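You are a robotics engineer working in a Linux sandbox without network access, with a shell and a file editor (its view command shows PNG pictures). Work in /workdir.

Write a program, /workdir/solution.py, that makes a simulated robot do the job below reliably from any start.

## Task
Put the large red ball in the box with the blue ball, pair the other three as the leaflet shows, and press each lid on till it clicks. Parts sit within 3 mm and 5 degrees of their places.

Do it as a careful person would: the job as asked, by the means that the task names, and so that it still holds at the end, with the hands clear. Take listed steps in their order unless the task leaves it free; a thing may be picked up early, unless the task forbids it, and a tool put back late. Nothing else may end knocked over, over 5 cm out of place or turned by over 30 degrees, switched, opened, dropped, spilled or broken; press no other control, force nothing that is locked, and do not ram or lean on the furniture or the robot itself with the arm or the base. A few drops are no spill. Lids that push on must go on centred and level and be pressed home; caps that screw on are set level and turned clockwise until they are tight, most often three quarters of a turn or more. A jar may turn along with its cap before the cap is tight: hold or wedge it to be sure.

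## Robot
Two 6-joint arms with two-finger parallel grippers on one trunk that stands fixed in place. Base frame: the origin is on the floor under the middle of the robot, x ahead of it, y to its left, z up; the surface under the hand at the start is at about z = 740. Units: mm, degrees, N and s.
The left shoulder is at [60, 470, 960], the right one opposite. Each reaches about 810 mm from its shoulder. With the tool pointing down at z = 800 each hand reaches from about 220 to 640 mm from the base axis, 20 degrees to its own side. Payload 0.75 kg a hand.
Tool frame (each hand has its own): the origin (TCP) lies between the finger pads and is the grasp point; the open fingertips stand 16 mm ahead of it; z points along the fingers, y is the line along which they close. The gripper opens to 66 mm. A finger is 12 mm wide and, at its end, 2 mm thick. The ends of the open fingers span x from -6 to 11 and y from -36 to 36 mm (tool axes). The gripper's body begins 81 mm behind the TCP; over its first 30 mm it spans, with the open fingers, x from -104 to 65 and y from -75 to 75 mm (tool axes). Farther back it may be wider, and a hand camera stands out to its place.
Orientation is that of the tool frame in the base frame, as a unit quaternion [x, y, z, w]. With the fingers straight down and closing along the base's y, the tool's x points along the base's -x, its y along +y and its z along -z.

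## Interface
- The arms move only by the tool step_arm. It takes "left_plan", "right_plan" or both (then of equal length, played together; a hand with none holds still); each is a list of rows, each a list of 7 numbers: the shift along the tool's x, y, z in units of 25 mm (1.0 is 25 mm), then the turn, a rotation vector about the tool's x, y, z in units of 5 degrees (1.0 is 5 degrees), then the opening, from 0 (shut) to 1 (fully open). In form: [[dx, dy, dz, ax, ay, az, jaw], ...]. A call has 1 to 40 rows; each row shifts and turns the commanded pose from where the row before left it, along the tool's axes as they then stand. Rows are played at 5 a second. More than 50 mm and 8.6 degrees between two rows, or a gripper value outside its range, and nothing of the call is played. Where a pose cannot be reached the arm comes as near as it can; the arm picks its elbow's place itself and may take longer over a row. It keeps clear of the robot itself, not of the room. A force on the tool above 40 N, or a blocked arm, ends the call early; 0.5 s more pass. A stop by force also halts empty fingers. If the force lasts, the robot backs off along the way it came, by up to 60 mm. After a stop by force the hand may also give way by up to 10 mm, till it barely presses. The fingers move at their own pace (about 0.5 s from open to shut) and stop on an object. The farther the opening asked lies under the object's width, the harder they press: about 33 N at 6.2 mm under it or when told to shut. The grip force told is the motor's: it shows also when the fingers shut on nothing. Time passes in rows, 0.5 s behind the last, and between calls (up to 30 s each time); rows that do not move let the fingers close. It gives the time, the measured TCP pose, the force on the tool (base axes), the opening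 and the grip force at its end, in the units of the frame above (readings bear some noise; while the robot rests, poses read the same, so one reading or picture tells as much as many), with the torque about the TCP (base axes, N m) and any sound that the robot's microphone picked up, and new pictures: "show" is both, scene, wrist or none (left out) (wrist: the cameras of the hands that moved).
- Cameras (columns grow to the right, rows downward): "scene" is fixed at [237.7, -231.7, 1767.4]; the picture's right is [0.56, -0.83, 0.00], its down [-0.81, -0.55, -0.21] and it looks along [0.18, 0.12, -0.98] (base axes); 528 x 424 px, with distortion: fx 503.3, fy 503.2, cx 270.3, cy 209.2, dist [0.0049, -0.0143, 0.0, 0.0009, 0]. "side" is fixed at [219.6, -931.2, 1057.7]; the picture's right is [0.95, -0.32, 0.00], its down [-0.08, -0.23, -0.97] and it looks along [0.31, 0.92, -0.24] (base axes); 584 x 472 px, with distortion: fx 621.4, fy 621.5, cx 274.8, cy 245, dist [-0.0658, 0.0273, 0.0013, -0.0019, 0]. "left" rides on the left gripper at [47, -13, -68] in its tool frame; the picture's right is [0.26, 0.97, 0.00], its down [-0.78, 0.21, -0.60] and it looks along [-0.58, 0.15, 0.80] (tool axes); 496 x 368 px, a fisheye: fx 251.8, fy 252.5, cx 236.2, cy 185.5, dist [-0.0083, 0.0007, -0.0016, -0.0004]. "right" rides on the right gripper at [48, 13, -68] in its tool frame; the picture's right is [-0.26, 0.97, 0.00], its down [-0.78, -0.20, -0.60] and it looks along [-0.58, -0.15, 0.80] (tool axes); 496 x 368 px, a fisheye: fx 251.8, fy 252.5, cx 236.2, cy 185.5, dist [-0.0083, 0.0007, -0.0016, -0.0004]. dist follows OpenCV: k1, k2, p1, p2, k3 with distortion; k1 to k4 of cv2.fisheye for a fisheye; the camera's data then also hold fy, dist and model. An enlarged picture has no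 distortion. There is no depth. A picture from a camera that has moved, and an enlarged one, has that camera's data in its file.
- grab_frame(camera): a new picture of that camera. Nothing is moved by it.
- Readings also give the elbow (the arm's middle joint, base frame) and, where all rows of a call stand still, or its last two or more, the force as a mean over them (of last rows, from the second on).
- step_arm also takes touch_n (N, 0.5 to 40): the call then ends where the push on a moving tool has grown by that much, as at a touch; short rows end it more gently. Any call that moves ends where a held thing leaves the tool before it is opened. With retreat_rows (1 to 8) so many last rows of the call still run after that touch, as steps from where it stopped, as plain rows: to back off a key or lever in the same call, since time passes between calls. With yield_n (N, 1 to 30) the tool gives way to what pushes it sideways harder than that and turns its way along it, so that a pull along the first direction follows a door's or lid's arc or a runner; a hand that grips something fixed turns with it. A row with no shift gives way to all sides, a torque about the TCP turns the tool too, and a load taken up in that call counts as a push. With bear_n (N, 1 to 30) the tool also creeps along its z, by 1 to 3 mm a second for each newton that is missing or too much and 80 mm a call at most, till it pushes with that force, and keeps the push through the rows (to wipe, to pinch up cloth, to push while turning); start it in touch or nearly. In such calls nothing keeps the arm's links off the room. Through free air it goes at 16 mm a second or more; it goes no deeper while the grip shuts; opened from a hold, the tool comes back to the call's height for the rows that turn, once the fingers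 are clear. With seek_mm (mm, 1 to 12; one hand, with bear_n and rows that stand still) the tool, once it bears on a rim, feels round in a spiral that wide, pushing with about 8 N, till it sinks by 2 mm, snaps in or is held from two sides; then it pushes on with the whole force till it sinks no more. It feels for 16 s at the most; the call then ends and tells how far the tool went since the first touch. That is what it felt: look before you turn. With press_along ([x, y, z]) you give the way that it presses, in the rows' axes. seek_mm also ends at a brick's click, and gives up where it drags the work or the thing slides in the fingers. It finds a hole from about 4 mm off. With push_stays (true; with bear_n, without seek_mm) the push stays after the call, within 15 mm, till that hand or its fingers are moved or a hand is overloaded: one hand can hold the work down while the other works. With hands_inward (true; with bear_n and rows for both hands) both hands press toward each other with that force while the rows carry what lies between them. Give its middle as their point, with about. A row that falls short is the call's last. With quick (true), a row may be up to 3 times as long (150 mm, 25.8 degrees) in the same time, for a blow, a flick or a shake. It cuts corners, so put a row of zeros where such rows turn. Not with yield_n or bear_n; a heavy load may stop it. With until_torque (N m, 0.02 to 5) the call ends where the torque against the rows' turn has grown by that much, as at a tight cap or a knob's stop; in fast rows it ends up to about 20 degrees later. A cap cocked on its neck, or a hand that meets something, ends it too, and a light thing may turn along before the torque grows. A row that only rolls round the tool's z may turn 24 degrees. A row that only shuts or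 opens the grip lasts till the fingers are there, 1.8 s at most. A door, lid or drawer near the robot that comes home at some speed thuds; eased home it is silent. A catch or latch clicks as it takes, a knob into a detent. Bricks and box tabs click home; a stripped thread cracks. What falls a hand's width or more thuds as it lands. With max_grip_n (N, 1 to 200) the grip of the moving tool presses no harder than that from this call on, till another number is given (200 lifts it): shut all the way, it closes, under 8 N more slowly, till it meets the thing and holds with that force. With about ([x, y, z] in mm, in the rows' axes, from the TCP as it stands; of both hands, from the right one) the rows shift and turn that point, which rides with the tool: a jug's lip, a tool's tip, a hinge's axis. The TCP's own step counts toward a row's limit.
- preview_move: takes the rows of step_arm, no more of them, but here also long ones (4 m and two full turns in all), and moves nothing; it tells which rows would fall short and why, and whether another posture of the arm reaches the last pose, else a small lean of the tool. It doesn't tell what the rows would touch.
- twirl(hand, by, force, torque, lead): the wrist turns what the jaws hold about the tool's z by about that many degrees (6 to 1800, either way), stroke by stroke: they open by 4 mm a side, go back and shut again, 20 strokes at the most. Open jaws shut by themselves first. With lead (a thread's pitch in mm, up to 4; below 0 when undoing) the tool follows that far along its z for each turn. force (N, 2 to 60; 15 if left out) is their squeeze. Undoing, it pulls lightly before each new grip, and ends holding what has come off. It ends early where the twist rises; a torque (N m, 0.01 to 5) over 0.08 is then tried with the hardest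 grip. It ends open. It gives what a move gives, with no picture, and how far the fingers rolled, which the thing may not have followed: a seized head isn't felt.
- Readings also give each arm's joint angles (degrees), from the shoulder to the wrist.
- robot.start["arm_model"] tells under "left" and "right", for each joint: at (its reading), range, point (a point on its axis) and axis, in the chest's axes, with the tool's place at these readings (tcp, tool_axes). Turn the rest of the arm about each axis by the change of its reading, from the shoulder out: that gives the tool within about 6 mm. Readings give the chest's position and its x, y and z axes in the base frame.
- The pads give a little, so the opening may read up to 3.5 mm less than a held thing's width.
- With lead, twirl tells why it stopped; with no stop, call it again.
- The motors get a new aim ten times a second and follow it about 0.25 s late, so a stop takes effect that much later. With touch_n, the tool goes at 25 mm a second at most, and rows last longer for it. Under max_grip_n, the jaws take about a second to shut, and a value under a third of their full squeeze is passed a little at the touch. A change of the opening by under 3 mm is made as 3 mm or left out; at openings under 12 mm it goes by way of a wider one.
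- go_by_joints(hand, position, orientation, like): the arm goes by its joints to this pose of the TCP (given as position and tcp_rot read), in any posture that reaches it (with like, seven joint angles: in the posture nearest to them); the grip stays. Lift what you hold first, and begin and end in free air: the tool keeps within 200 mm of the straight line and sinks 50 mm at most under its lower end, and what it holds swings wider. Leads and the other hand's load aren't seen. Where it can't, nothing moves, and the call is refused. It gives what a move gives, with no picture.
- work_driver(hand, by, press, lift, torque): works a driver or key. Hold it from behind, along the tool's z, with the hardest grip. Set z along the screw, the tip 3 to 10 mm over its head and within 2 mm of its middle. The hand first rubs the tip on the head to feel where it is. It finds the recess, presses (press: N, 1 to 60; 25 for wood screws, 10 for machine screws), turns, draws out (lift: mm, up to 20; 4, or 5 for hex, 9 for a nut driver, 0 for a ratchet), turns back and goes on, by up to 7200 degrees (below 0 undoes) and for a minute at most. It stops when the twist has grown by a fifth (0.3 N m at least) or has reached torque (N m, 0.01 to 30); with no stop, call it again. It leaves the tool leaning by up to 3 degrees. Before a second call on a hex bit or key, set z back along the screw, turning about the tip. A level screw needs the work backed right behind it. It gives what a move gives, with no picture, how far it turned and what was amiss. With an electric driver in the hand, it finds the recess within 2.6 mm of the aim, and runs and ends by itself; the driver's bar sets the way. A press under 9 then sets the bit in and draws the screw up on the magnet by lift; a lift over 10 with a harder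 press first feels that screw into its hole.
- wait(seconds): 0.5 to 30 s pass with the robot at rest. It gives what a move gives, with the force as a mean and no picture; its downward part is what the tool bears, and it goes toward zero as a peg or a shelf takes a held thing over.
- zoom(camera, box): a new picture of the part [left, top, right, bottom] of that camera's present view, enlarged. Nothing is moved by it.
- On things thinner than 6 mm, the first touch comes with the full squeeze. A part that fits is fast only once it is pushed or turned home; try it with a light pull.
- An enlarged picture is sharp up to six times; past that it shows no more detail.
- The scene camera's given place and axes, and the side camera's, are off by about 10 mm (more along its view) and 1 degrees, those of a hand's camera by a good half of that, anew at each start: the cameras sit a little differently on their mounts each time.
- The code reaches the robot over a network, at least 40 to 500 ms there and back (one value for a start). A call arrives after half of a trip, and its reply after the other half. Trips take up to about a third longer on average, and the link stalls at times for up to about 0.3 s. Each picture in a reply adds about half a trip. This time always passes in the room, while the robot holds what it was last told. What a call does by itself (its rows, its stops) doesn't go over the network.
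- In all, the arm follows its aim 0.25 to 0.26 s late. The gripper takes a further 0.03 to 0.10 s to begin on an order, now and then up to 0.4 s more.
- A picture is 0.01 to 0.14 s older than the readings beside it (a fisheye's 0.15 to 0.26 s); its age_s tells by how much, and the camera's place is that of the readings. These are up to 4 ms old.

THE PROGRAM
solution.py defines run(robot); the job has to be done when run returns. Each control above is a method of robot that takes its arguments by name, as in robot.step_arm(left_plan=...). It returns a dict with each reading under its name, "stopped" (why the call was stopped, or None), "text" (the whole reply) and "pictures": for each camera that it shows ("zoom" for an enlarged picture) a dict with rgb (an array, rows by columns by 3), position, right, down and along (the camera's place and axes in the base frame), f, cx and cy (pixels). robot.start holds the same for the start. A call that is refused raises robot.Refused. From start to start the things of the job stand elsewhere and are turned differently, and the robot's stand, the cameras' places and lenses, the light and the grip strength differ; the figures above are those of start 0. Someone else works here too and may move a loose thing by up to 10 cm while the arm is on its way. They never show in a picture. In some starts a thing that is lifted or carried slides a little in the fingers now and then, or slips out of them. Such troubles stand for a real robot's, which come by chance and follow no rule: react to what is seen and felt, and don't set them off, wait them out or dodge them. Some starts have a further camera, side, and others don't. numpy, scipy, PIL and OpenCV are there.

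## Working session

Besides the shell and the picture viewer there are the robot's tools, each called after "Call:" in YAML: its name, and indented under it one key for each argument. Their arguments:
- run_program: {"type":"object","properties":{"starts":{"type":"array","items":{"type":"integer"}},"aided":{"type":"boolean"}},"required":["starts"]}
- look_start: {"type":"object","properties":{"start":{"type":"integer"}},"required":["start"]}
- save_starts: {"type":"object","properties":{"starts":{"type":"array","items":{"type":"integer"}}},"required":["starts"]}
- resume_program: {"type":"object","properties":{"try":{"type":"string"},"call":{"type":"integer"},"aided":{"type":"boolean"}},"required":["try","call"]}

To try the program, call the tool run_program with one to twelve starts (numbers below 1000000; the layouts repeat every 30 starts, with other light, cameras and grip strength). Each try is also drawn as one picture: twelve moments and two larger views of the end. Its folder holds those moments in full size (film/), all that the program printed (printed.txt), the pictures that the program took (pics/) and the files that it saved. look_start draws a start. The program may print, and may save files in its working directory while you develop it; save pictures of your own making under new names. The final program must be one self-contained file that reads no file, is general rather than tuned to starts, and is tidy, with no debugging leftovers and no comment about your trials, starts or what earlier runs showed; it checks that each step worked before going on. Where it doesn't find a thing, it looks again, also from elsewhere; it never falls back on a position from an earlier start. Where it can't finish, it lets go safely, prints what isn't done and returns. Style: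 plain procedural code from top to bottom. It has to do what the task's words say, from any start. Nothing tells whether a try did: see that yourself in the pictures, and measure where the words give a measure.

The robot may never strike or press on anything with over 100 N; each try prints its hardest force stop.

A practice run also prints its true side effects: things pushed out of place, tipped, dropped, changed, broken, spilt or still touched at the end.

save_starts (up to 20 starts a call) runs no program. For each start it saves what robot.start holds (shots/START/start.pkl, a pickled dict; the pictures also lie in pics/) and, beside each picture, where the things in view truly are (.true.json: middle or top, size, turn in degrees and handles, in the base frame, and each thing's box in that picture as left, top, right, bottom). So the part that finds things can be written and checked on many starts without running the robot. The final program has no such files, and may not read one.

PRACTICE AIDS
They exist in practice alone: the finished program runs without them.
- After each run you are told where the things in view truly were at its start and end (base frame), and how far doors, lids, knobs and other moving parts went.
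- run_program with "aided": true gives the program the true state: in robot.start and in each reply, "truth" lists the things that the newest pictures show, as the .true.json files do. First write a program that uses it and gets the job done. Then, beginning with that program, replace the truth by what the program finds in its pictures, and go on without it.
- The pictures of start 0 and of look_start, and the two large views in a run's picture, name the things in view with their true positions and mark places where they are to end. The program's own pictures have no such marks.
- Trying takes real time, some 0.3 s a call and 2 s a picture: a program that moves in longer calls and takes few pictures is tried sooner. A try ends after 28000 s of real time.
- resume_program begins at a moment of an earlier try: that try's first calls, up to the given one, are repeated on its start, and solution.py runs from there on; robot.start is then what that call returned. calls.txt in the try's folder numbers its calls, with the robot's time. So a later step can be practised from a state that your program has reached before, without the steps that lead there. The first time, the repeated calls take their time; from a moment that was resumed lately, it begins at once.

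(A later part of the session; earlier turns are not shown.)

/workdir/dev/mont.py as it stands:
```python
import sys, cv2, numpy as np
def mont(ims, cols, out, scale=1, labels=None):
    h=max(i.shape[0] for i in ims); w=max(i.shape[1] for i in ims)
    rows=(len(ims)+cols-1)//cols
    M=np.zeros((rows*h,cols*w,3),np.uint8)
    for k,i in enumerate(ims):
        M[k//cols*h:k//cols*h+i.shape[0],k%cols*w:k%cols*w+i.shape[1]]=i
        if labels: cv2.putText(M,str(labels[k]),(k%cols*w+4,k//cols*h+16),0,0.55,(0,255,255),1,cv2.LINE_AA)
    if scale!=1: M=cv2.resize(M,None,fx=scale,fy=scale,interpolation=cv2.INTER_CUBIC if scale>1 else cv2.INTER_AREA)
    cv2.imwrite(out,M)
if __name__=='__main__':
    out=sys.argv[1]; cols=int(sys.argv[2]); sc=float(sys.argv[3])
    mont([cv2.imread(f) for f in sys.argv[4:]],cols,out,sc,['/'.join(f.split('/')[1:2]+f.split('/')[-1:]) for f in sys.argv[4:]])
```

```bash
cd /workdir && cat src/p5_planning.py
```

```text
# ---------------------------------------------------------------- planning

def seat_of(job, box):
    """Where a loose ball is to lie in a box."""
    return apply(job["rack"], [-SEAT_X, BOX_Y[box], SEAT_Z])


def home_of(job, box):
    """The frame of a lid that is on a box."""
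    return job["rack"] @ pose([0, BOX_Y[box], SHOULDER_Z + LID[2]])


def obstacles(job, spared=None):
    """The blocks that a hand keeps off, as inverse frames and half sizes; the thing at spared is left out."""
    rack = job["rack"]
    blocks = [(pose([0, 0, TABLE - 100]), (2000, 2000, 100)), (pose([0, 0, TABLE]), (190, 2000, 100)),
              (rack @ pose([-12.7, 0, 0]), (62.2, 165, 8))]
    for box, y in enumerate(BOX_Y):
        frame = rack @ pose([0, y, 0])
        blocks += [(frame, (41.5, 28.5, 15)), (frame @ pose([SEAT_X, 0, SEAT_Z]), (9, 9, BALL))]
        for side in (-1, 1):
            blocks += [(frame @ pose([side * 33, 0, 0]), (3, 23, RIM_Z)),
                       (frame @ pose([0, side * 20, 0]), (36, 3, RIM_Z))]
    if job["leaflet"] is not None:
        blocks.append((job["leaflet"] @ pose([0, 0, 0], about_y(-LEAFLET_SLOPE)) @ pose([150, 0, -100]),
                       (190, LEAFLET_HALF + 8, 106)))
    things = [(pose(ball), (10, 10, BALL)) for ball in job["balls"].values()] + [(lid, LID) for lid in job["lids"]]
    blocks += [(home_of(job, box), LID) for box in job["covered"]]
    blocks += [thing for thing in things if spared is None or length(thing[0][:3, 3] - spared) > 15]
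    return np.array([inverse(frame) for frame, _ in blocks]), np.array([half for _, half in blocks], float)


def hand_points(opening):
    """Points on a hand's surface, in the frame between the fingertips."""
    sections = [finger_section(opening, back, side) for back in (0, 6, 14, 25, 40, 58, 75) for side in (-1, 1)]
    fingers = [np.vstack([section, (section[0] + section[3]) / 2]) for section in sections]
    body = (np.mgrid[-38:29:3j, -77:77:7j, -92:-118:2j], np.mgrid[40:63:2j, -28:28:3j, -90:-116:2j],
            np.mgrid[-123:-63:3j, -26:26:3j, -117:-163:2j])
    return np.vstack(fingers + [part.reshape(3, -1).T for part in body])


def reach_cost(arm, tips):
    """Grows toward the joints' limits."""
    joints = joints_for(arm, tips)
    room = np.minimum(joints - PLAN_LIMITS[0], PLAN_LIMITS[1] - joints) / PLAN_EASE
    return AT_LIMIT * (np.maximum(1 - room, 0) ** 4).sum()


def touch_cost(blocks, points, tips):
    """Grows as a part of the hand comes near a block; parts far from the fingertips keep more room."""
    frames, halves = blocks
    local = apply(tips, points) @ frames[:, :3, :3].transpose(0, 2, 1) + frames[:, None, :3, 3]
    room = ((np.abs(local) - halves[:, None]).max(2) + 0.06 * points[:, 2]).min() / 6
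    return AT_LIMIT * max(1 - room, 0) ** 4


def pose_cost(arm, blocks, points, tips):
    """How badly a pose suits a hand that comes down to it from above."""
    cost = reach_cost(arm, tips)
    if cost > 8 * AT_LIMIT:
        return np.inf
    return max(cost, reach_cost(arm, raised(tips, 50))) + touch_cost(blocks, points, tips)


def grip_of(shape):
    """The fingertips' frame in a thing's frame; a shape is (heading, lean, roll, shift along the heading, rise)."""
    angle, lean, roll, shift, rise = shape
    axes = about_z(angle - 90) @ about_y(roll) @ about_z(90) @ about_y(180 - lean)
    return pose(about_z(angle) @ [shift, 0, rise], axes)


def shape_cost(shape, most_rise):
    parts = np.abs(shape[1:]) / [56, 24, 33, most_rise]
    return parts ** 2 @ [1.5, 12, 3, 4] + AT_LIMIT * (parts ** 12).sum()


def shapes_of(headings, rolls=(0,), shifts=(0,)):
    """Shapes whose hand leans about the line along which the fingers close."""
    return [np.array([angle, lean, roll, -np.sign(lean) * shift, 0.0]) for roll in rolls for shift in shifts
            for angle in headings for lean in (0, 12, -12, 22, -22, 30, -30, 38, -37, 44)]


def best_shape(cost, shapes, freedom):
    """The cost and the shape of the best of some shapes; where none is easy, they are varied by the freedom."""
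    ranked = sorted(((cost(shape), shape) for shape in shapes), key=first)[:4]
    if ranked[0][0] > 2.5:
        random = np.random.default_rng(0)
        for i in range(len(ranked)):
            for scale in np.geomspace(1, 0.15, 150):
                shape = ranked[i][1] + scale * random.normal(size=5) * freedom
                ranked[i] = min(ranked[i], (cost(shape), shape), key=first)
    return min(ranked, key=first)


def ball_tips(ball, shape):
    return pose(ball) @ grip_of(shape) @ pose([0, 0, BALL_DEPTH])


def ball_grasp(job, arm, ball, spared):
    """The cost and the pose of an arm's best hold on a ball that lies at this place."""
    blocks, points = obstacles(job, spared), hand_points(BALL_OPENING)
    cost, shape = best_shape(lambda one: pose_cost(arm, blocks, points, ball_tips(ball, one)) + shape_cost(one, 3),
                             shapes_of(range(0, 360, 15)), (10, 5, 6, 0, 1))
    return cost, ball_tips(ball, shape)


def ball_release(job, arm, box):
    """The cost and the pose of an arm's best way to let a ball go into a box, from the height of its rim."""
    ball = seat_of(job, box) + 12 * UP
    blocks, points = obstacles(job, ball), hand_points(2 * BALL + 4)
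    cost, shape = best_shape(lambda one: pose_cost(arm, blocks, points, ball_tips(ball, one)) + shape_cost(one, 7),
                             shapes_of(range(0, 360, 15)), (10, 5, 0, 0, 2))
    return cost, ball_tips(ball, shape)


def lid_grasp(job, arm, lid):
    """The cost and the pose of an arm's best hold on a lid, whatever is to come after."""
    blocks, points = obstacles(job, lid[:3, 3]), hand_points(LID_OPENING)
    cost, shape = best_shape(lambda one: pose_cost(arm, blocks, points, lid @ grip_of(one)) + shape_cost(one, 6),
                             shapes_of((0, 180), (0, 8, -8), (0, 20)), (0, 5, 4, 6, 2))
    return cost, lid @ grip_of(shape)


def lid_hold(arm, blocks, points, lid, grip):
    """The cost and the pose of the better of the two ways round in which a grip holds a lid at a frame."""
    poses = [lid @ pose([0, 0, 0], about_z(angle)) @ grip for angle in (0, 180)]
    return min(((pose_cost(arm, blocks, points, tips), tips) for tips in poses), key=first)


def lid_holds(job, lid, spared):
    """For both hands and all the grips with which a lid can be put on, the costs and poses at this frame."""
    blocks, points = obstacles(job, spared), hand_points(LID_OPENING)
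    costs, holds = [], []
    for arm in job["arms"].values():
        for shape in shapes_of((0,), (0,), (0, 18)):
            cost, tips = lid_hold(arm, blocks, points, lid, grip_of(shape))
            costs.append(cost + shape_cost(shape, 6) / 2)
            holds.append((arm, tips))
    return np.array(costs), holds


def lid_press(job, arm, box):
    """The cost and the pose of an arm's best way to set its shut fingers on the middle of a box's lid."""
    top = raised(home_of(job, box), LID[2])
    blocks, points = obstacles(job, home_of(job, box)[:3, 3]), hand_points(0)
    cost, shape = best_shape(lambda one: pose_cost(arm, blocks, points, top @ grip_of(one)) + 2 * shape_cost(one, 1)
                             + reach_cost(arm, raised(top, -40) @ grip_of(one)), shapes_of(range(0, 360, 15)),
                             (10, 5, 0, 0, 0))
    return cost, top @ grip_of(shape) @ pose([-4.9 * np.sign(shape[1]), 0, 0])


def travel(job, arm, goal, step):
    """Takes a hand up, across and down to a goal; where it must, it turns nearer to its own side."""
    now = tips_now(arm)
    start, end = (raised(frame, max(CARRY_Z - frame[2, 3], 0)) for frame in (now, goal))
    middle, inward = (start[:3, 3] + end[:3, 3]) / 2, np.array([400, 200 * SIDE[arm["hand"]], CARRY_Z])
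    routes = [[end]] + [[pose(middle + part * (inward - middle), frame[:3, :3]) for frame in (start, end)] + [end]
                        for part in (0.4, 0.7, 1)]
    blocks, points = obstacles(job), hand_points(arm["width"])
    costs = [max(reach_cost(arm, frame) + 3 * touch_cost(blocks, points, raised(frame, -8))
                 for a, b in zip([start] + route, route) for frame in straight_path(arm, a, b, 25)) + 1.5 * rank
             for rank, route in enumerate(routes)]
    for goals, pace in (([start], 8), (routes[np.argmin(costs)], step), ([goal], 8)):
        if length(gap(goals[-1], tips_now(arm))) > 5:
            move(job, arm, goals, pace)
```

```bash
cd /workdir && cat src/p6_job.py; cat dev/hook.py dev/build.sh dev/lib.py
```

```text
# ---------------------------------------------------------------- searching

def views(job):
    """Pictures of the work area: first the scene camera's and then, while more are asked for, the hands'."""
    for arm in job["arms"].values():
        park(job, arm)
    job["overview"] = scene_picture(job)
    yield job["overview"]
    for arm in job["arms"].values():
        side = SIDE[arm["hand"]]
        set_fingers(job, arm, OPEN)
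        for ahead, aside in ((-130, 280), (-110, 30), (30, 220)):
            place = np.array([job["rack"][0, 3] + ahead, side * aside, TABLE + 130])
            travel(job, arm, pose(place, hand_axes(0.4 * unit(place - arm["shoulder"])[:2], -170 * side)), 30)
            yield hand_picture(job, arm)
        park(job, arm)


def resting_place(job, picture, ball):
    """Where, on its line of sight, a ball lies: in a box, on the rack's plate or on the table."""
    for height, half_x, half_y, across in ((SEAT_Z, 30, 165, 17), (8 + BALL, 75, 165, 40)):
        place = on_level(picture, pixels_of(picture, ball), TABLE + height)
        x, y, _ = apply(inverse(job["rack"]), place)
        if -half_x < x < min(half_x, 50) and abs(y) < half_y and abs(y % 80 - 40) <= across:
            return place
    return on_level(picture, pixels_of(picture, ball), TABLE + BALL + 1.5)


def seek_ball(job, colour):
    """A ball's place, or None. The places of the other loose things are brought up to date too."""
    for picture in views(job):
        view = table_view(picture, BALL + 4, 1.25)
        if picture["name"] == "scene":
            job["lids"] = find_lids(picture, job["rack"], job["leaflet"], job["covered"])
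            job["balls"] = {other: place for other, _ in PAIRS if other != colour
                            for place in ball_candidates(view, other, job["rack"], job["leaflet"])[:1]}
        fits = [fit_ball(enlarged(job, picture, corners(pose(place), 30, 30)), colour, place, 4, 3)
                for place in ball_candidates(view, colour, job["rack"], job["leaflet"])]
        plainness, ball = max(fits, key=first, default=(0, None))
        if plainness > 0.3:
            job["balls"][colour] = resting_place(job, picture, ball)
            return job["balls"][colour]
    return None


def seek_lids(job):
    """Finds the lids that are not pressed on yet."""
    job["lids"] = []
    for picture in views(job):
        for lid in find_lids(picture, job["rack"], job["leaflet"], job["covered"]):
            if all(length(lid[:2, 3] - other[:2, 3]) > 40 for other in job["lids"]):
                job["lids"].append(lid)
            if len(job["lids"]) + len(job["covered"]) == len(BOX_Y):
                return


# ---------------------------------------------------------------- handling

def choose_arm(job, arm):
    """Gets the other arm out of this one's way."""
    for other in job["arms"].values():
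        if other is not arm:
            park(job, other)


def grip(job, arm, width):
    """Shuts the fingers on a thing of this width, and lifts it."""
    arm["taken_at"] = tips_now(arm)
    set_fingers(job, arm, 0)
    check_grip(arm, width)
    move(job, arm, [raised(arm["taken_at"], 25)], 5)
    check_grip(arm, width)


def check_grip(arm, width):
    if not width - 5 < arm["width"] < width + 2.5:
        raise RuntimeError(f"{arm['hand']} hand: the fingers are {arm['width']:.0f} mm apart, not {width:.0f}")


def let_go(job, arm, opening):
    """Opens the fingers just enough, and lifts the hand away."""
    set_fingers(job, arm, opening)
    move(job, arm, [raised(tips_now(arm), 25)], 4)


def set_down(job, arm, tips):
    travel(job, arm, raised(tips, 12), 20)
    move(job, arm, [tips], 2)
    settle(job, arm, tips, 3)
    let_go(job, arm, arm["width"] + 9)


def recover(job):
    """After trouble: lifts the hands clear, and puts what they still hold back where it was taken."""
    for arm in job["arms"].values():
        holding = arm["opening"] == 0 and arm["width"] > 8
        if holding and length(gap(tips_now(arm), arm["taken_at"])) < 6:
            let_go(job, arm, arm["width"] + 9)
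            holding = False
        if arm["lost"]:
            play(job, arm, [raised(arm["aim"], height) for height in range(0, 45, 5)])
            take_up_aim(job, arm)
        if holding and arm["width"] > 8:
            set_down(job, arm, arm["taken_at"])


def attempt(job, step, *arguments):
    """Carries out a step; after trouble the hands are made ready for another go."""
    try:
        step(job, *arguments)
    except (RuntimeError, job["robot"].Refused) as trouble:
        print(f"Trying again: {trouble}")
        recover(job)


def nearest_spots(job, half_x, half_y, angles, count):
    """Free frames on the table, the handiest for both arms."""
    spots = find_spots(job["overview"], half_x, half_y, angles)
    if not spots:
        raise RuntimeError("there is no free place on the table")
    return sorted(spots, key=lambda spot: length(spot[:2, 3] - [330, 0]))[:5 * count:5]


# ---------------------------------------------------------------- the balls

def sight_ball(picture, colour, near, reach, depth):
    plainness, ball = fit_ball(picture, colour, near, reach, depth)
    if plainness < 0.12:
        raise RuntimeError(f"the {colour} ball is not where it was")
    return ball


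def pick_ball(job, arm, colour, grasp):
    choose_arm(job, arm)
    set_fingers(job, arm, 50)
    travel(job, arm, raised(grasp, 35), 30)
    ball = job["balls"].pop(colour)
    around = pose(-ball) @ grasp
    ball = sight_ball(hand_picture(job, arm), colour, ball, 10, 4)
    set_fingers(job, arm, BALL_OPENING)
    move(job, arm, [raised(pose(ball) @ around, 20), pose(ball) @ around], 4)
    for _ in range(4):
        ball = sight_ball(hand_picture(job, arm), colour, ball, 5, 1.5)
        miss = apply(inverse(tips_now(arm)), ball) - inverse(around)[:3, 3]
        if (np.abs(miss) < [1.3, 2, 1.5]).all():
            break
        settle(job, arm, pose(ball) @ around, 1)
    grip(job, arm, 2 * BALL)


def put_ball(job, arm, colour, box, release):
    """Lets the held ball go when the hand's camera shows it over its seat."""
    travel(job, arm, raised(release, 12), 20)
    target = seat_of(job, box) + 0.5 * job["rack"][:3, 0]
    for height in (12, 0, 0, 0):
        picture = hand_picture(job, arm)
        if not sight_rack(job, arm, picture):
            raise RuntimeError(f"{arm['hand']} hand: its camera does not find the rack")
        tips = picture["camera"] @ inverse(arm["mount"])
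        miss = (target - sight_ball(picture, colour, apply(tips, [0, 0, -BALL_DEPTH]), 6, 1.5)) * [1, 1, 0]
        if height == 0 and length(miss) < 1.3:
            break
        release[:2, 3] = tips_now(arm)[:2, 3] + miss[:2]
        settle(job, arm, raised(release, height), 1.5 if height else 0.8)
        settle(job, arm, release, 0.8)
    check_grip(arm, 2 * BALL)
    let_go(job, arm, 2 * BALL + 4)


def carry_ball(job, colour, box):
    """Takes a ball to its box, or, if no arm reaches both, to a place where the other arm can take it over."""
    arms, ball = list(job["arms"].values()), job["balls"][colour]
    grasps = [ball_grasp(job, arm, ball, ball) for arm in arms]
    releases = [ball_release(job, arm, box) for arm in arms]
    chosen = int(np.argmin([grasp[0] + min(release[0], DETOUR) for grasp, release in zip(grasps, releases)]))
    if grasps[chosen][0] > 3 * AT_LIMIT:
        raise RuntimeError(f"the {colour} ball is out of reach")
    if releases[chosen][0] < DETOUR:
        pick_ball(job, arms[chosen], colour, grasps[chosen][1])
        put_ball(job, arms[chosen], colour, box, releases[chosen][1])
    else:
        holds = min(([ball_grasp(job, arm, spot[:3, 3] + BALL * UP, ball) for arm in arms]
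                     for spot in nearest_spots(job, 28, 28, (0,), 6)), key=lambda both: both[0][0] + both[1][0])
        pick_ball(job, arms[chosen], colour, grasps[chosen][1])
        set_down(job, arms[chosen], holds[chosen][1])


def pair_ball(job, colour, box):
    """Works on a ball till it is seen in its seat."""
    for tries_left in range(7, -1, -1):
        ball = seek_ball(job, colour)
        if ball is not None and length(ball - seat_of(job, box)) < 3:
            job["paired"].add(box)
        if ball is None or box in job["paired"] or not tries_left:
            return
        attempt(job, carry_ball, colour, box)


# ---------------------------------------------------------------- the lids

def sight_lid(picture, near, spread):
    lid, share = fit_lid(picture, near, spread)
    if share < 0.3:
        raise RuntimeError("a lid is not where it was")
    return lid


def sight_held_lid(arm, picture, held):
    """The fingertips' frame in the frame of the lid that they hold."""
    tips = picture["camera"] @ inverse(arm["mount"])
    return inverse(sight_lid(picture, tips @ inverse(held), (2, 1, 2, 2.5, 3, 2))) @ tips


def pick_lid(job, arm, lid, grasp):
    """Picks a lid up, and gives the fingertips' frame in the lid's."""
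    choose_arm(job, arm)
    set_fingers(job, arm, OPEN)
    travel(job, arm, raised(grasp, 40), 30)
    job["lids"] = [other for other in job["lids"] if other is not lid]
    held = inverse(lid) @ grasp
    lid = sight_lid(hand_picture(job, arm), lid, (4, 4, 2, 0.5, 0.5, 3))
    set_fingers(job, arm, LID_OPENING)
    move(job, arm, [raised(lid @ held, 20), lid @ held], 4)
    settle(job, arm, sight_lid(hand_picture(job, arm), lid, (2, 2, 1, 0.3, 0.3, 2)) @ held, 2)
    grip(job, arm, 2 * LID[1])
    return sight_held_lid(arm, hand_picture(job, arm), held)


def put_lid(job, arm, box, held, goal):
    """Lowers the held lid over the neck of a box; if it meets the rim instead, it is lifted and aimed anew."""
    home = goal @ inverse(held)
    travel(job, arm, raised(goal, 16), 20)
    for _ in range(12):
        picture = hand_picture(job, arm)
        if not sight_rack(job, arm, picture):
            raise RuntimeError(f"{arm['hand']} hand: its camera does not find the rack")
        check_grip(arm, 2 * LID[1])
        held = sight_held_lid(arm, picture, held)
        miss = gap(raised(home, 11), tips_now(arm) @ inverse(held))
        if length(miss[:2]) > 0.9 or abs(miss[2]) > 2 or length(miss[3:]) > 1.5:
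            settle(job, arm, raised(home @ held, 11), 0.6)
            continue
        move(job, arm, [raised(home @ held, -1.5)], 1.5)
        if gap(tips_now(arm), home @ held)[2] < 2.2:
            let_go(job, arm, LID_OPENING - 2)
            return
        move(job, arm, [raised(home @ held, 13)], 2)
    raise RuntimeError("a lid does not go on its box")


def press_lid(job, box):
    """Presses on the middle of the lid that sits on a box, harder and harder till it clicks."""
    home = home_of(job, box)
    plans = [(*lid_press(job, arm, box), arm) for arm in job["arms"].values()]
    _, top, arm = min(plans, key=lambda plan: plan[0] + length(gap(tips_now(plan[2]), home)[:3]) / 300)
    choose_arm(job, arm)
    travel(job, arm, raised(top, 15), 25)
    miss = gap(sight_lid(hand_picture(job, arm), home, (1.5, 1.5, 2, 1.5, 1.5, 1.5)), home)
    if length(miss[:2]) > 3 or miss[2] > 4 or length(miss[3:]) > 4.5:
        raise RuntimeError("a lid does not sit on its box")
    set_fingers(job, arm, 0)
    settle(job, arm, raised(top, 6), 2)
    clicks = job["clicks"]
    move(job, arm, [top], 1.5)
    for force in (8, 13, 18, 23, 28):
        push_down(job, arm, joints_for(arm, top), force)
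        if job["clicks"] > clicks:
            job["covered"].add(box)
            break
    push_down(job, arm, arm["joints"], 0)
    move(job, arm, [raised(top, 25)], 4)
    if box not in job["covered"]:
        raise RuntimeError("a lid did not click")


def carry_lid(job, boxes):
    """Takes a lid to one of these boxes, or, if no grip suits both places, to a place where it is gripped anew."""
    picks = [lid_holds(job, lid, lid[:3, 3]) for lid in job["lids"]]
    homes = [lid_holds(job, home_of(job, box), None)[0] for box in boxes]
    costs = np.array([[min((pick + home).min(), DETOUR) for home in homes] for pick, _ in picks])
    i, j = min(zip(*linear_sum_assignment(costs)), key=lambda ij: costs[ij] - 3 * min(picks[ij[0]][0].min(), DETOUR))
    lid, box = job["lids"][i], boxes[j]
    if costs[i, j] < DETOUR:
        arm, grasp = picks[i][1][np.argmin(picks[i][0] + homes[j])]
    else:
        cost, grasp, arm = min(((*lid_grasp(job, arm, lid), arm) for arm in job["arms"].values()), key=first)
        if cost > 3 * AT_LIMIT:
            raise RuntimeError("a lid is out of reach")
    held = pick_lid(job, arm, lid, grasp)
    blocks, points = obstacles(job), hand_points(LID_OPENING)
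    cost, goal = lid_hold(arm, blocks, points, home_of(job, box), held)
    if cost < DETOUR:
        put_lid(job, arm, box, held, goal)
        press_lid(job, box)
        return
    plans = []
    for spot in nearest_spots(job, LID[0] + 10, LID[1] + 12, range(0, 180, 30), 50):
        cost, goal = lid_hold(arm, blocks, points, raised(spot, LID[2]), held)
        plans.append((cost + min((lid_holds(job, raised(spot, LID[2]), None)[0] + homes[j]).min(), DETOUR), goal))
    set_down(job, arm, min(plans, key=first)[1])


def close_boxes(job):
    """Works on the lids till each box that holds its pair has clicked shut."""
    for _ in range(16):
        boxes = sorted(job["paired"] - job["covered"])
        if not boxes:
            return
        seek_lids(job)
        if not job["lids"]:
            return
        attempt(job, carry_lid, boxes)


# ---------------------------------------------------------------- the job

def set_up(job):
    """Finds the rack, which all places are counted from, and calibrates the cameras and arms on it."""
    for arm in job["arms"].values():
        take_up_aim(job, arm)
        park(job, arm)
    raw = job["robot"].grab_frame(camera="scene")["pictures"]["scene"]
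    job["balance"] = colour_balance(raw)
    picture = dict(prepared(raw, job["balance"]), name="scene")
    rack = find_rack(picture)
    if rack is None:
        raise RuntimeError("the rack is not in view")
    close = enlarged(job, picture, corners(rack, 75, 170))
    seen = fit_model(close, inverse(close["camera"]) @ rack, rack_edges, (0, 0, 20), (2, 2, 12, 0.7, 0.7, 0.5),
                     0.5)["seen"]
    job["rack"] = pose([*rack[:2, 3], TABLE], about_z(heading(rack)))
    job["scene"] = picture["camera"] = close["camera"] = job["rack"] @ inverse(seen)
    job["leaflet"] = find_leaflet(picture, job["rack"])
    job["box_of"] = find_boxed_colours(close, job["rack"])
    for arm in job["arms"].values():
        calibrate(job, arm)
        park(job, arm)


def run(robot):
    job = dict(robot=robot, arms={hand: new_arm(robot.start, hand) for hand in HANDS}, clicks=0, balls={}, lids=[],
               box_of={}, paired=set(), covered=set())
    try:
        set_up(job)
        for colour, boxed in PAIRS:
            pair_ball(job, colour, job["box_of"][boxed])
        close_boxes(job)
    except (RuntimeError, robot.Refused) as trouble:
        print(f"Giving up: {trouble}")
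    try:
        recover(job)
        for arm in job["arms"].values():
            park(job, arm)
    except (RuntimeError, robot.Refused) as trouble:
        print(f"The hands could not be drawn back: {trouble}")
    for colour, boxed in PAIRS:
        if job["box_of"].get(boxed) not in job["paired"]:
            print(f"Not done: the {colour} ball is not in its place beside the {boxed} one.")
        if job["box_of"].get(boxed) not in job["covered"]:
            print(f"Not done: no lid has clicked on the box with the {boxed} ball.")


# ---- development logging
import pickle as _pk, time as _tm, traceback as _tb
np.set_printoptions(suppress=True, linewidth=200, precision=1)
_LOG=[]; _NOTES=[]; _EV=[]; _JOB={}
def note(*a): _NOTES.append('[%d] '%len(_LOG)+' '.join(' '.join((('%.2f'%x if isinstance(x,float) else str(x)) for x in a)).split()).replace('[ ','['))
_print=print
def print(*a): note('PRINT',*a); _print(*[str(x)[:110] for x in a])
class _Proxy:
    def __init__(s,r): s._r=r; s.start=r.start; s.Refused=r.Refused
    def __getattr__(s,n):
        def call(**k):
            r=getattr(s._r,n)(**k)
            for p in (r.get('pictures') or {}).values(): p['call']=len(_LOG)+1; cv2.imwrite('c%03d.png'%p['call'],p['rgb'][:,:,::-1])
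            _LOG.append((n,k,{a:b for a,b in r.items() if a!='pictures'}))
            extra=[l for l in r['text'].split('\n') if not l.startswith(('left_','right_','chest','time','truth','taken')) and 'joints allow' not in l and 'times; it' not in l and l]
            if extra: note('TEXT',extra)
            return r
        return call
def _keep(kind,picture,**k):
    _EV.append(dict(kind=kind,n=len(_LOG),pic={a:b for a,b in picture.items() if a not in('rgb','colour','layers','free')},free=np.packbits(picture['free']),**k))
def _wrap(name,after=None,before=None):
    f=globals()[name]
    def g(*a,**k):
        b=before(*a) if before else None
        r=f(*a,**k)
        if after: after(r,b,*a)
        return r
    globals()[name]=g
_wrap('fit_model',lambda f,b,picture,guess,model,centre,spread,enough:_keep('fit',picture,guess=guess,edges=model(inverse(f['seen'])[:3,3]).astype(np.float32),centre=centre,spread=spread,fit=f,by=_tb.extract_stack()[-3].name))
def _a(r,b,picture,colour,near,reach,depth):
    _keep('ball',picture,colour=colour,near=near,reach=reach,depth=depth,ball=r[1] if r[0]>0 else None,plain=r[0]); note('  ball',colour,float(r[0]),near.round(),r[1]-near)
_wrap('fit_ball',_a)
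_wrap('fit_lid',lambda r,b,picture,guess,spread:note('  lid',float(r[1]),r[0][:3,3].round(),gap(inverse(guess)@r[0],np.eye(4))))
_wrap('find_lids',lambda r,b,picture,rack,leaflet,covered:_keep('lids',picture,rack=rack,leaflet=leaflet,covered=set(covered),lids=r))
def _a(ok,t,job,arm,picture):
    f=_EV[-1]['fit']; note('  sight',ok,float(f['share']),f['count'],gap(picture['camera']@inverse(arm['mount']),t))
_wrap('sight_rack',_a,lambda job,arm,p:tips_now(arm))
_wrap('settle',lambda r,n,job,arm,goal,*a:note('  settle',len(_LOG)-n,gap(tips_now(arm),goal)),lambda *a:len(_LOG))
def _a(r,b,job,arm,goals,step):
    if step<=2 and _tb.extract_stack()[-3].name!='settle' or length(arm['force'])>6: note('  moved',_tb.extract_stack()[-3].name,goals[-1][2,3].round(),gap(tips_now(arm),goals[-1]),'F',arm['force'])
_wrap('move',_a)
_wrap('push_down',lambda r,b,job,arm,q,F:F and note('  push',F,arm['force'],gap(tips_now(arm),tips_at(arm,q))[:3]))
_wrap('calibrate',lambda r,b,job,arm:note('CAL',arm['hand'],arm['errors']))
_wrap('grip',lambda r,b,job,arm,w:note('  grip',arm['width'],_LOG[-1][2][arm['hand']+'_grasp_force']))
def _a(r,b,job): _JOB.update(job); note('SETUP',job['rack'][:2,3],heading(job['rack']),job['box_of'],None if job['leaflet'] is None else job['leaflet'][:2,3])
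_wrap('set_up',_a)
for _n in ('pick_ball','put_ball','pick_lid','put_lid','set_down'):
    _wrap(_n,None,lambda job,arm,*a,_n=_n:note(_n.upper(),arm['hand'],*[x for x in a if isinstance(x,(str,int))],a[-1][:3,3].round(),(a[-1][:2,2]*10).round(),'q',joints_for(arm,a[-1]).round()))
_wrap('press_lid',None,lambda job,box:note('PRESS',box))
_wrap('seek_ball',lambda r,b,job,c:note('SEEK',c,None if r is None else (r.round(),r-seat_of(job,job['box_of'][dict(PAIRS)[c]]))))
_wrap('seek_lids',lambda r,b,job:note('LIDS',*[np.r_[l[:3,3],heading(l)].round() for l in job['lids']]))
_run=run
def run(robot):
    t=_tm.process_time()
    try: _run(_Proxy(robot))
    finally:
        note('cpu',_tm.process_time()-t); _JOB.pop('robot',0)
        _pk.dump((_LOG,_EV),open('log.pkl','wb')); _pk.dump(_JOB,open('job.pkl','wb')); open('notes.txt','w').write('\n'.join(_NOTES).replace('array','')+'\n')
cd /workdir; cat src/p*.py "$@" > solution.py; python3 -m py_compile solution.py
import glob,pickle,sys,time
for _f in sorted(glob.glob('/workdir/src/p*.py')): exec(compile(open(_f).read(),_f,'exec'))
from mont import mont
np.set_printoptions(suppress=True,linewidth=200,precision=2)
def draw(pic,seen,model,im=None,col=(0,0,255),sc=2):
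    if im is None: im=cv2.resize(np.ascontiguousarray(pic['rgb'][:,:,::-1]),None,fx=sc,fy=sc,interpolation=cv2.INTER_CUBIC)
    e=model(inverse(seen)[:3,3]); at,n=edge_view(pic,seen,e)
    for u in at[in_view(pic,at)]: cv2.circle(im,tuple(int(round(x*16)) for x in (u+.5)*sc-.5),14,col,-1,cv2.LINE_AA,4)
    return im
def load(run,st):
    d=f'/workdir/runs/{int(run):03d}_start{st}'
    L,EV=pickle.load(open(d+'/log.pkl','rb'))
    for e in EV: e['dir']=d
    return L,EV
def pic_of(e):
    p=dict(e['pic']); cam=p['camera']; p['rgb']=cv2.imread(e['dir']+'/c%03d.png'%p['call'])[:,:,::-1].copy()
    p=prepared(p,p['balance']); p['camera']=cam; sh=p['free'].shape
    p['free']=np.unpackbits(e['free'])[:sh[0]*sh[1]].reshape(sh).astype(bool); return p
```

```bash
cd /workdir && ls runs | tail -5; grep -v "sight True\|settle\|  ball " runs/016_start0/notes.txt | cut -c1-170 | awk '{k=$0; sub(/^\[[0-9]+\] /,"",k); print}' | grep -v "^\[[0-9]*\] lid" | head -130
```

```text
014_start0
015_start0
016_start0
016_start17
016_start24
[19] CAL left [7.7 -9.5 1.3 -0.6 0.1 -0. 2.5 -1.7 -4.5 0.2 0.2 0.4 0. -0.4]
[33] CAL right [18.8 -5.9 1.2 -0.1 -0.2 0.5 0.5 -0.1 -1.5 0.3 0.2 -0. 0. -0. ]
[34] SETUP [501.3 -95.4] 0.32 {'blue': 2, 'green': 1, 'orange': 0, 'black': 3} [679. -182.]
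[36] ball red 0.72 [409. -129. 755.] [0.3 -0.9 -4. ]
[36] SEEK red (([409., -130., 753.]), ([-75.7, 5.6, -10.5]))
[36] PICK_BALL right red [409. -130. 748.] [0. 0.] q [46. 53. 75. -0. 53. 47.]
[40] ball red 0.72 [409. -130. 753.] [1.2 0.6 -2.9]
[43] ball red 0.54 [410. -129. 750.] [-0. 0.1 0.7]
[45] ball red 0.59 [410. -129. 750.] [0. -0.2 0.4]
[47] grip 20.30 33.30
[47] PUT_BALL right red 2 [486. -137. 771.] [4. -3.] q [51. 57. 67. -37. 57. 103.]
[51] ball red 0.35 [485. -136. 788.] [0.1 -0.6 -0.6]
[53] ball red 0.30 [485. -136. 775.] [0.2 -0.4 -0.7]
[58] ball red 0.71 [485. -132. 755.] [-0.3 -1.9 2.2]
[58] SEEK red (([483., -135., 763.]), ([-1.1, 0.5, 0. ]))
[60] ball yellow 0.65 [282. -39. 755.] [-0.6 -2.2 -2.2]
[60] SEEK yellow (([282., -41., 753.]), ([-202.2, 14.6, -10.5]))
[60] PICK_BALL right yellow [282. -41. 748.] [0. 0.] q [65. 53. 74. -0. 53. 66.]
[64] ball yellow 0.71 [282. -41. 753.] [0.6 0.9 -2.9]
[67] ball yellow 0.58 [282. -40. 750.] [-0.5 0.6 2.4]
[69] grip 20.30 33.10
[69] PUT_BALL right yellow 1 [486. -54. 771.] [4. 2.] q [49. 54. 73. -23. 26. 38.]
[73] ball yellow 0.35 [484. -55. 785.] [1.7 0.2 -0.6]
[78] ball yellow 0.31 [483. -57. 774.] [-0.7 -0.6 0.6]
[80] ball yellow 0.29 [485. -55. 775.] [-0.7 -0.4 0.6]
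[85] ball yellow 0.67 [488. -52. 755.] [-1.6 -2. 1. ]
[85] SEEK yellow (([484., -56., 763.]), ([0.2, -0.2, -0. ]))
[87] ball white 0.89 [344. -256. 755.] [-0.6 -2.5 -2.6]
[88] ball white 0.00 [442. -198. 755.] [-1.9 -1.7 -0.1]
[89] ball white 0.00 [440. 9. 755.] [-0.3 -2.7 -0.8]
[89] SEEK white (([343., -259., 753.]), ([-140.5, -283.3, -10.5]))
[89] PICK_BALL right white [343. -259. 748.] [0. 0.] q [39. 35. 110. -0. 34. 40.]
[93] ball white 0.90 [343. -259. 753.] [-0.4 0.2 -1.6]
[96] ball white 0.00 [343. -259. 751.] [-0.6 2.5 -1.3]
[96] PRINT Trying again: the white ball is not where it was
[99] ball white 0.89 [344. -256. 755.] [-0.6 -2.5 -2.7]
[100] ball white 0.00 [442. -198. 755.] [-3.2 -1.7 -0.6]
[101] ball white 0.00 [441. -71. 755.] [-1.2 -2.5 -0.7]
[101] SEEK white (([343., -259., 752.]), ([-140.5, -283.3, -10.5]))
[101] PICK_BALL right white [343. -259. 748.] [0. 0.] q [39. 35. 110. -0. 34. 40.]
[105] ball white 0.90 [343. -259. 752.] [-0.3 0.5 -1.7]
[108] ball white 0.56 [343. -258. 751.] [0.5 -0.1 -0.7]
[110] grip 20.30 32.80
[110] PUT_BALL right white 0 [486. 26. 771.] [4. 2.] q [55. 66. 49. -20. 39. 39.]
[114] ball white 0.15 [483. 26. 786.] [0.7 -0.1 0.6]
[121] ball white 0.19 [483. 24. 774.] [2.5 -1.4 2.3]
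[125] ball white 0.00 [482. 26. 776.] [1.7 -0.9 2. ]
[125] PRINT Trying again: the white ball is not where it was
[125] SET_DOWN right [343. -260. 746.] [-0. -0.] q [39. 36. 110. -0. 34. 40.]
[129] moved set_down 746.00 [-0.5 0.6 -0.1 0.1 0.1 -0. ] F [1. -0.2 -0.6]
[134] ball white 0.89 [341. -256. 755.] [0.2 -3. -2.6]
[135] ball white 0.00 [442. -198. 755.] [-1.9 -1.7 -0.1]
[136] ball white 0.00 [441. -71. 755.] [-1.2 -2.5 -0.6]
[136] SEEK white (([341., -259., 753.]), ([-142.2, -283.7, -10.5]))
[136] PICK_BALL right white [341. -259. 748.] [0. 0.] q [39. 35. 111. -0. 34. 41.]
[140] ball white 0.89 [341. -259. 753.] [0.3 0.2 -1.4]
[143] ball white 0.00 [342. -259. 751.] [-1.6 2.3 -0.3]
[143] PRINT Trying again: the white ball is not where it was
[146] ball white 0.89 [341. -256. 755.] [0.2 -3. -2.7]
[147] ball white 0.00 [442. -198. 755.] [-3. -1.6 -0.5]
[148] ball white 0.00 [441. -71. 755.] [-1.2 -2.5 -0.7]
[148] SEEK white (([341., -259., 752.]), ([-142.2, -283.8, -10.5]))
[148] PICK_BALL right white [341. -259. 748.] [0. 0.] q [39. 35. 111. -0. 34. 41.]
[152] ball white 0.89 [341. -259. 752.] [0.2 -0.2 -1.9]
[155] ball white 0.50 [342. -259. 751.] [0.8 0.1 -0.7]
[157] ball white 0.58 [342. -259. 750.] [-0.7 -0.3 -0.1]
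[159] grip 20.30 33.40
[159] PUT_BALL right white 0 [486. 26. 771.] [4. 2.] q [55. 66. 49. -20. 39. 39.]
[163] ball white 0.15 [483. 23. 787.] [0.5 0.1 -0.2]
[168] ball white 0.00 [483. 25. 775.] [2.9 -0.2 1.8]
[168] PRINT Trying again: the white ball is not where it was
[168] SET_DOWN right [343. -259. 746.] [-0. -0.] q [39. 35. 110. -0. 34. 40.]
[172] moved set_down 746.00 [-0.1 -1.5 1.1 -0.3 0.3 0. ] F [-0.9 -1.1 -0.8]
[177] ball white 0.90 [341. -258. 755.] [0.5 -2.8 -2.6]
[178] ball white 0.00 [442. -198. 755.] [-3. -1.6 -0.6]
[179] ball white 0.00 [441. -71. 755.] [-1.2 -2.5 -0.7]
[179] SEEK white (([342., -260., 752.]), ([-141.9, -284.8, -10.5]))
[179] PICK_BALL right white [342. -260. 748.] [0. 0.] q [39. 35. 111. -0. 34. 41.]
[183] ball white 0.91 [342. -260. 752.] [0.5 0.2 -1.7]
[186] ball white 0.00 [342. -260. 751.] [-2.2 0.1 -3.4]
[186] PRINT Trying again: the white ball is not where it was
[189] ball white 0.90 [341. -258. 755.] [0.5 -2.8 -2.5]
[190] ball white 0.00 [442. -198. 755.] [-1.9 -1.7 -0.2]
[191] ball white 0.00 [441. -71. 755.] [-1.2 -2.5 -0.8]
[191] SEEK white (([342., -260., 752.]), ([-141.9, -284.8, -10.5]))
[191] PICK_BALL right white [342. -260. 748.] [0. 0.] q [39. 35. 111. -0. 34. 41.]
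[195] ball white 0.90 [342. -260. 752.] [0.4 -0.1 -1.6]
[198] ball white 0.00 [342. -260. 751.] [-1.3 3.5 -1.3]
[198] PRINT Trying again: the white ball is not where it was
[201] ball white 0.89 [342. -258. 755.] [-0.8 -2.8 -2.8]
[202] ball white 0.00 [442. -198. 755.] [-3. -1.7 -0.6]
[203] ball white 0.00 [441. -71. 755.] [-1.2 -2.5 -0.6]
[203] SEEK white (([342., -260., 752.]), ([-141.9, -284.8, -10.5]))
[203] PICK_BALL right white [342. -260. 748.] [0. 0.] q [39. 35. 111. -0. 34. 41.]
[207] ball white 0.90 [342. -260. 752.] [0.7 0.3 -1.5]
[210] ball white 0.00 [342. -260. 751.] [-1.2 3.1 -0. ]
[210] PRINT Trying again: the white ball is not where it was
[213] ball white 0.89 [342. -258. 755.] [-0.8 -2.8 -2.7]
[214] ball white 0.00 [442. -198. 755.] [-3. -1.7 -0.6]
[215] ball white 0.00 [440. -71. 755.] [0. -2.6 -0.5]
[215] SEEK white (([342., -260., 753.]), ([-141.9, -284.8, -10.5]))
[217] ball pink 0.72 [434. 61. 755.] [-1.8 -3.2 0.7]
[217] SEEK pink (([431., 57., 759.]), ([-53.6, 272.6, -4. ]))
[217] PICK_BALL right pink [433. 58. 755.] [3. 3.] q [58. 70. 41. -7. 47. 18.]
[221] ball pink 0.63 [431. 57. 759.] [-0.3 -0. -0.3]
[224] ball pink 0.72 [431. 57. 759.] [0.2 0.2 0.4]
[227] ball pink 0.70 [431. 57. 759.] [-0.2 0.1 -0.1]
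[229] grip 20.30 32.80
[229] PUT_BALL right pink 3 [483. -214. 771.] [-4. 2.] q [23. 63. 55. 23. 82. -133.]
[233] ball pink 0.33 [486. -215. 789.] [-2.6 1.6 -0.5]
[236] ball pink 0.38 [489. -218. 774.] [-2. 1. -0.4]
[239] ball pink 0.37 [488. -217. 774.] [-2.3 1.1 -0.5]
[244] ball pink 0.84 [490. -216. 755.] [-1.1 -2.3 2.6]
[244] SEEK pink (([488., -219., 763.]), ([2.6, -3.2, 0. ]))
[244] PRINT Trying again: the pink ball is out of reach
[246] ball pink 0.84 [490. -216. 755.] [-1.1 -2.3 2.5]
[246] SEEK pink (([488., -219., 763.]), ([2.6, -3.2, 0. ]))
[246] PRINT Trying again: the pink ball is out of reach
[248] ball pink 0.84 [490. -216. 755.] [-1.1 -2.3 2.6]
[248] SEEK pink (([488., -219., 763.]), ([2.6, -3.2, -0. ]))
[248] PRINT Trying again: the pink ball is out of reach
[250] ball pink 0.84 [490. -216. 755.] [-1.1 -2.3 2.7]
[250] SEEK pink (([488., -219., 763.]), ([2.6, -3.2, -0. ]))
[250] PRINT Trying again: the pink ball is out of reach
[252] ball pink 0.84 [490. -216. 755.] [-1.2 -2.3 2.7]
[252] SEEK pink (([488., -219., 763.]), ([2.6, -3.2, -0. ]))
[252] PRINT Trying again: the pink ball is out of reach
[254] ball pink 0.84 [490. -216. 755.] [-1.1 -2.3 2.5]
[254] SEEK pink (([488., -219., 763.]), ([2.6, -3.2, 0. ]))
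[254] PRINT Trying again: the pink ball is out of reach
```

```bash
cd /workdir && cat dev/showb.py dev/show.py dev/moves.py; python3 dev/showb.py 16 0 96 108 114 121 125 143 233 236 239 244
```

```text
# showb.py run start calls...   crops about the ball fits
import sys; sys.path.insert(0,'/workdir/dev')
exec(open('/workdir/dev/lib.py').read())
L,EV=load(sys.argv[1],sys.argv[2]); ims=[]; calls=list(map(int,sys.argv[3:]))
for e in EV:
    if e['kind']!='ball' or (calls and e['pic']['call'] not in calls) or (not calls and e['ball'] is None): continue
    p=pic_of(e); sc=4; c=e['near'] if e['ball'] is None else e['ball']
    im=cv2.resize(np.ascontiguousarray(p['rgb'][:,:,::-1]),None,fx=sc,fy=sc,interpolation=cv2.INTER_CUBIC)
    if e['ball'] is not None: draw(p,inverse(p['camera'])@pose(c),lambda eye:ball_edges(eye)[::2],im,(255,0,255),sc)
    u=pixels_of(p,c)*sc; im=cv2.getRectSubPix(im,(340,340),(float(u[0]),float(u[1]))); cv2.putText(im,'%d %s'%(e['pic']['call'],e['colour']),(5,20),0,.6,(0,255,255),2); ims.append(im)
while len(ims)%5: ims.append(ims[0]*0)
cv2.imwrite('/workdir/tmp/m.png',np.vstack([np.hstack(ims[i:i+5]) for i in range(0,len(ims),5)]))
# show.py run start cols scale calls...
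import sys; sys.path.insert(0,'/workdir/dev')
exec(open('/workdir/dev/lib.py').read())
L,EV=load(sys.argv[1],sys.argv[2]); cols=int(sys.argv[3]); sc=float(sys.argv[4]); ims=[]
d=f'/workdir/runs/{int(sys.argv[1]):03d}_start{sys.argv[2]}'
for c in map(int,sys.argv[5:]):
    im=cv2.resize(cv2.imread(d+'/c%03d.png'%c),None,fx=sc,fy=sc,interpolation=cv2.INTER_CUBIC); txt=str(c)
    for e in EV:
        if e['pic'].get('call')!=c: continue
        p=pic_of(e)
        if e['kind']=='fit':
            draw(p,e['fit']['seen'],lambda eye:e['edges'].astype(float),im,(0,0,255) if 'lid' in e['by'] else (0,200,0),sc); txt+=' %s %.2f'%(e['by'][-4:],e['fit']['share'])
        elif e['kind']=='ball':
            u=pixels_of(p,e['near'])*sc; cv2.drawMarker(im,(int(u[0]),int(u[1])),(255,0,0),cv2.MARKER_CROSS,8); txt+=' '+e['colour']+('' if e['ball'] is not None else ' NONE')
            if e['ball'] is not None: draw(p,inverse(p['camera'])@pose(e['ball']),ball_edges,im,(255,0,255),sc)
    cv2.putText(im,txt,(5,20),0,.6,(0,255,255),2); ims.append(im)
h=max(i.shape[0] for i in ims); w=max(i.shape[1] for i in ims)
out=np.zeros((h*-(-len(ims)//cols),w*cols,3),np.uint8)
for k,i in enumerate(ims): out[k//cols*h:k//cols*h+i.shape[0],k%cols*w:k%cols*w+i.shape[1]]=i
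cv2.imwrite('/workdir/tmp/m.png',out)
# moves.py run start name : when did things of that name move while in the rack
import sys; sys.path.insert(0,'/workdir/dev')
import pickle,numpy as np
L,EV=pickle.load(open(f'/workdir/runs/{int(sys.argv[1]):03d}_start{sys.argv[2]}/log.pkl','rb'))
last={}
for i,(n,k,r) in enumerate(L):
    for t in r.get('truth',[]):
        if t['name']=='large ball' and abs(t['centre'][2]-763)<1.5:
            key=min(list(last)+[None],key=lambda q:12 if q is None else np.linalg.norm(np.subtract(q,t['centre'])))
            if key is None: key=tuple(t['centre']); last[key]=t['centre']
            if last[key]!=t['centre']: print(i+1,n,key,np.subtract(t['centre'],key)[:2]); last[key]=t['centre']
```

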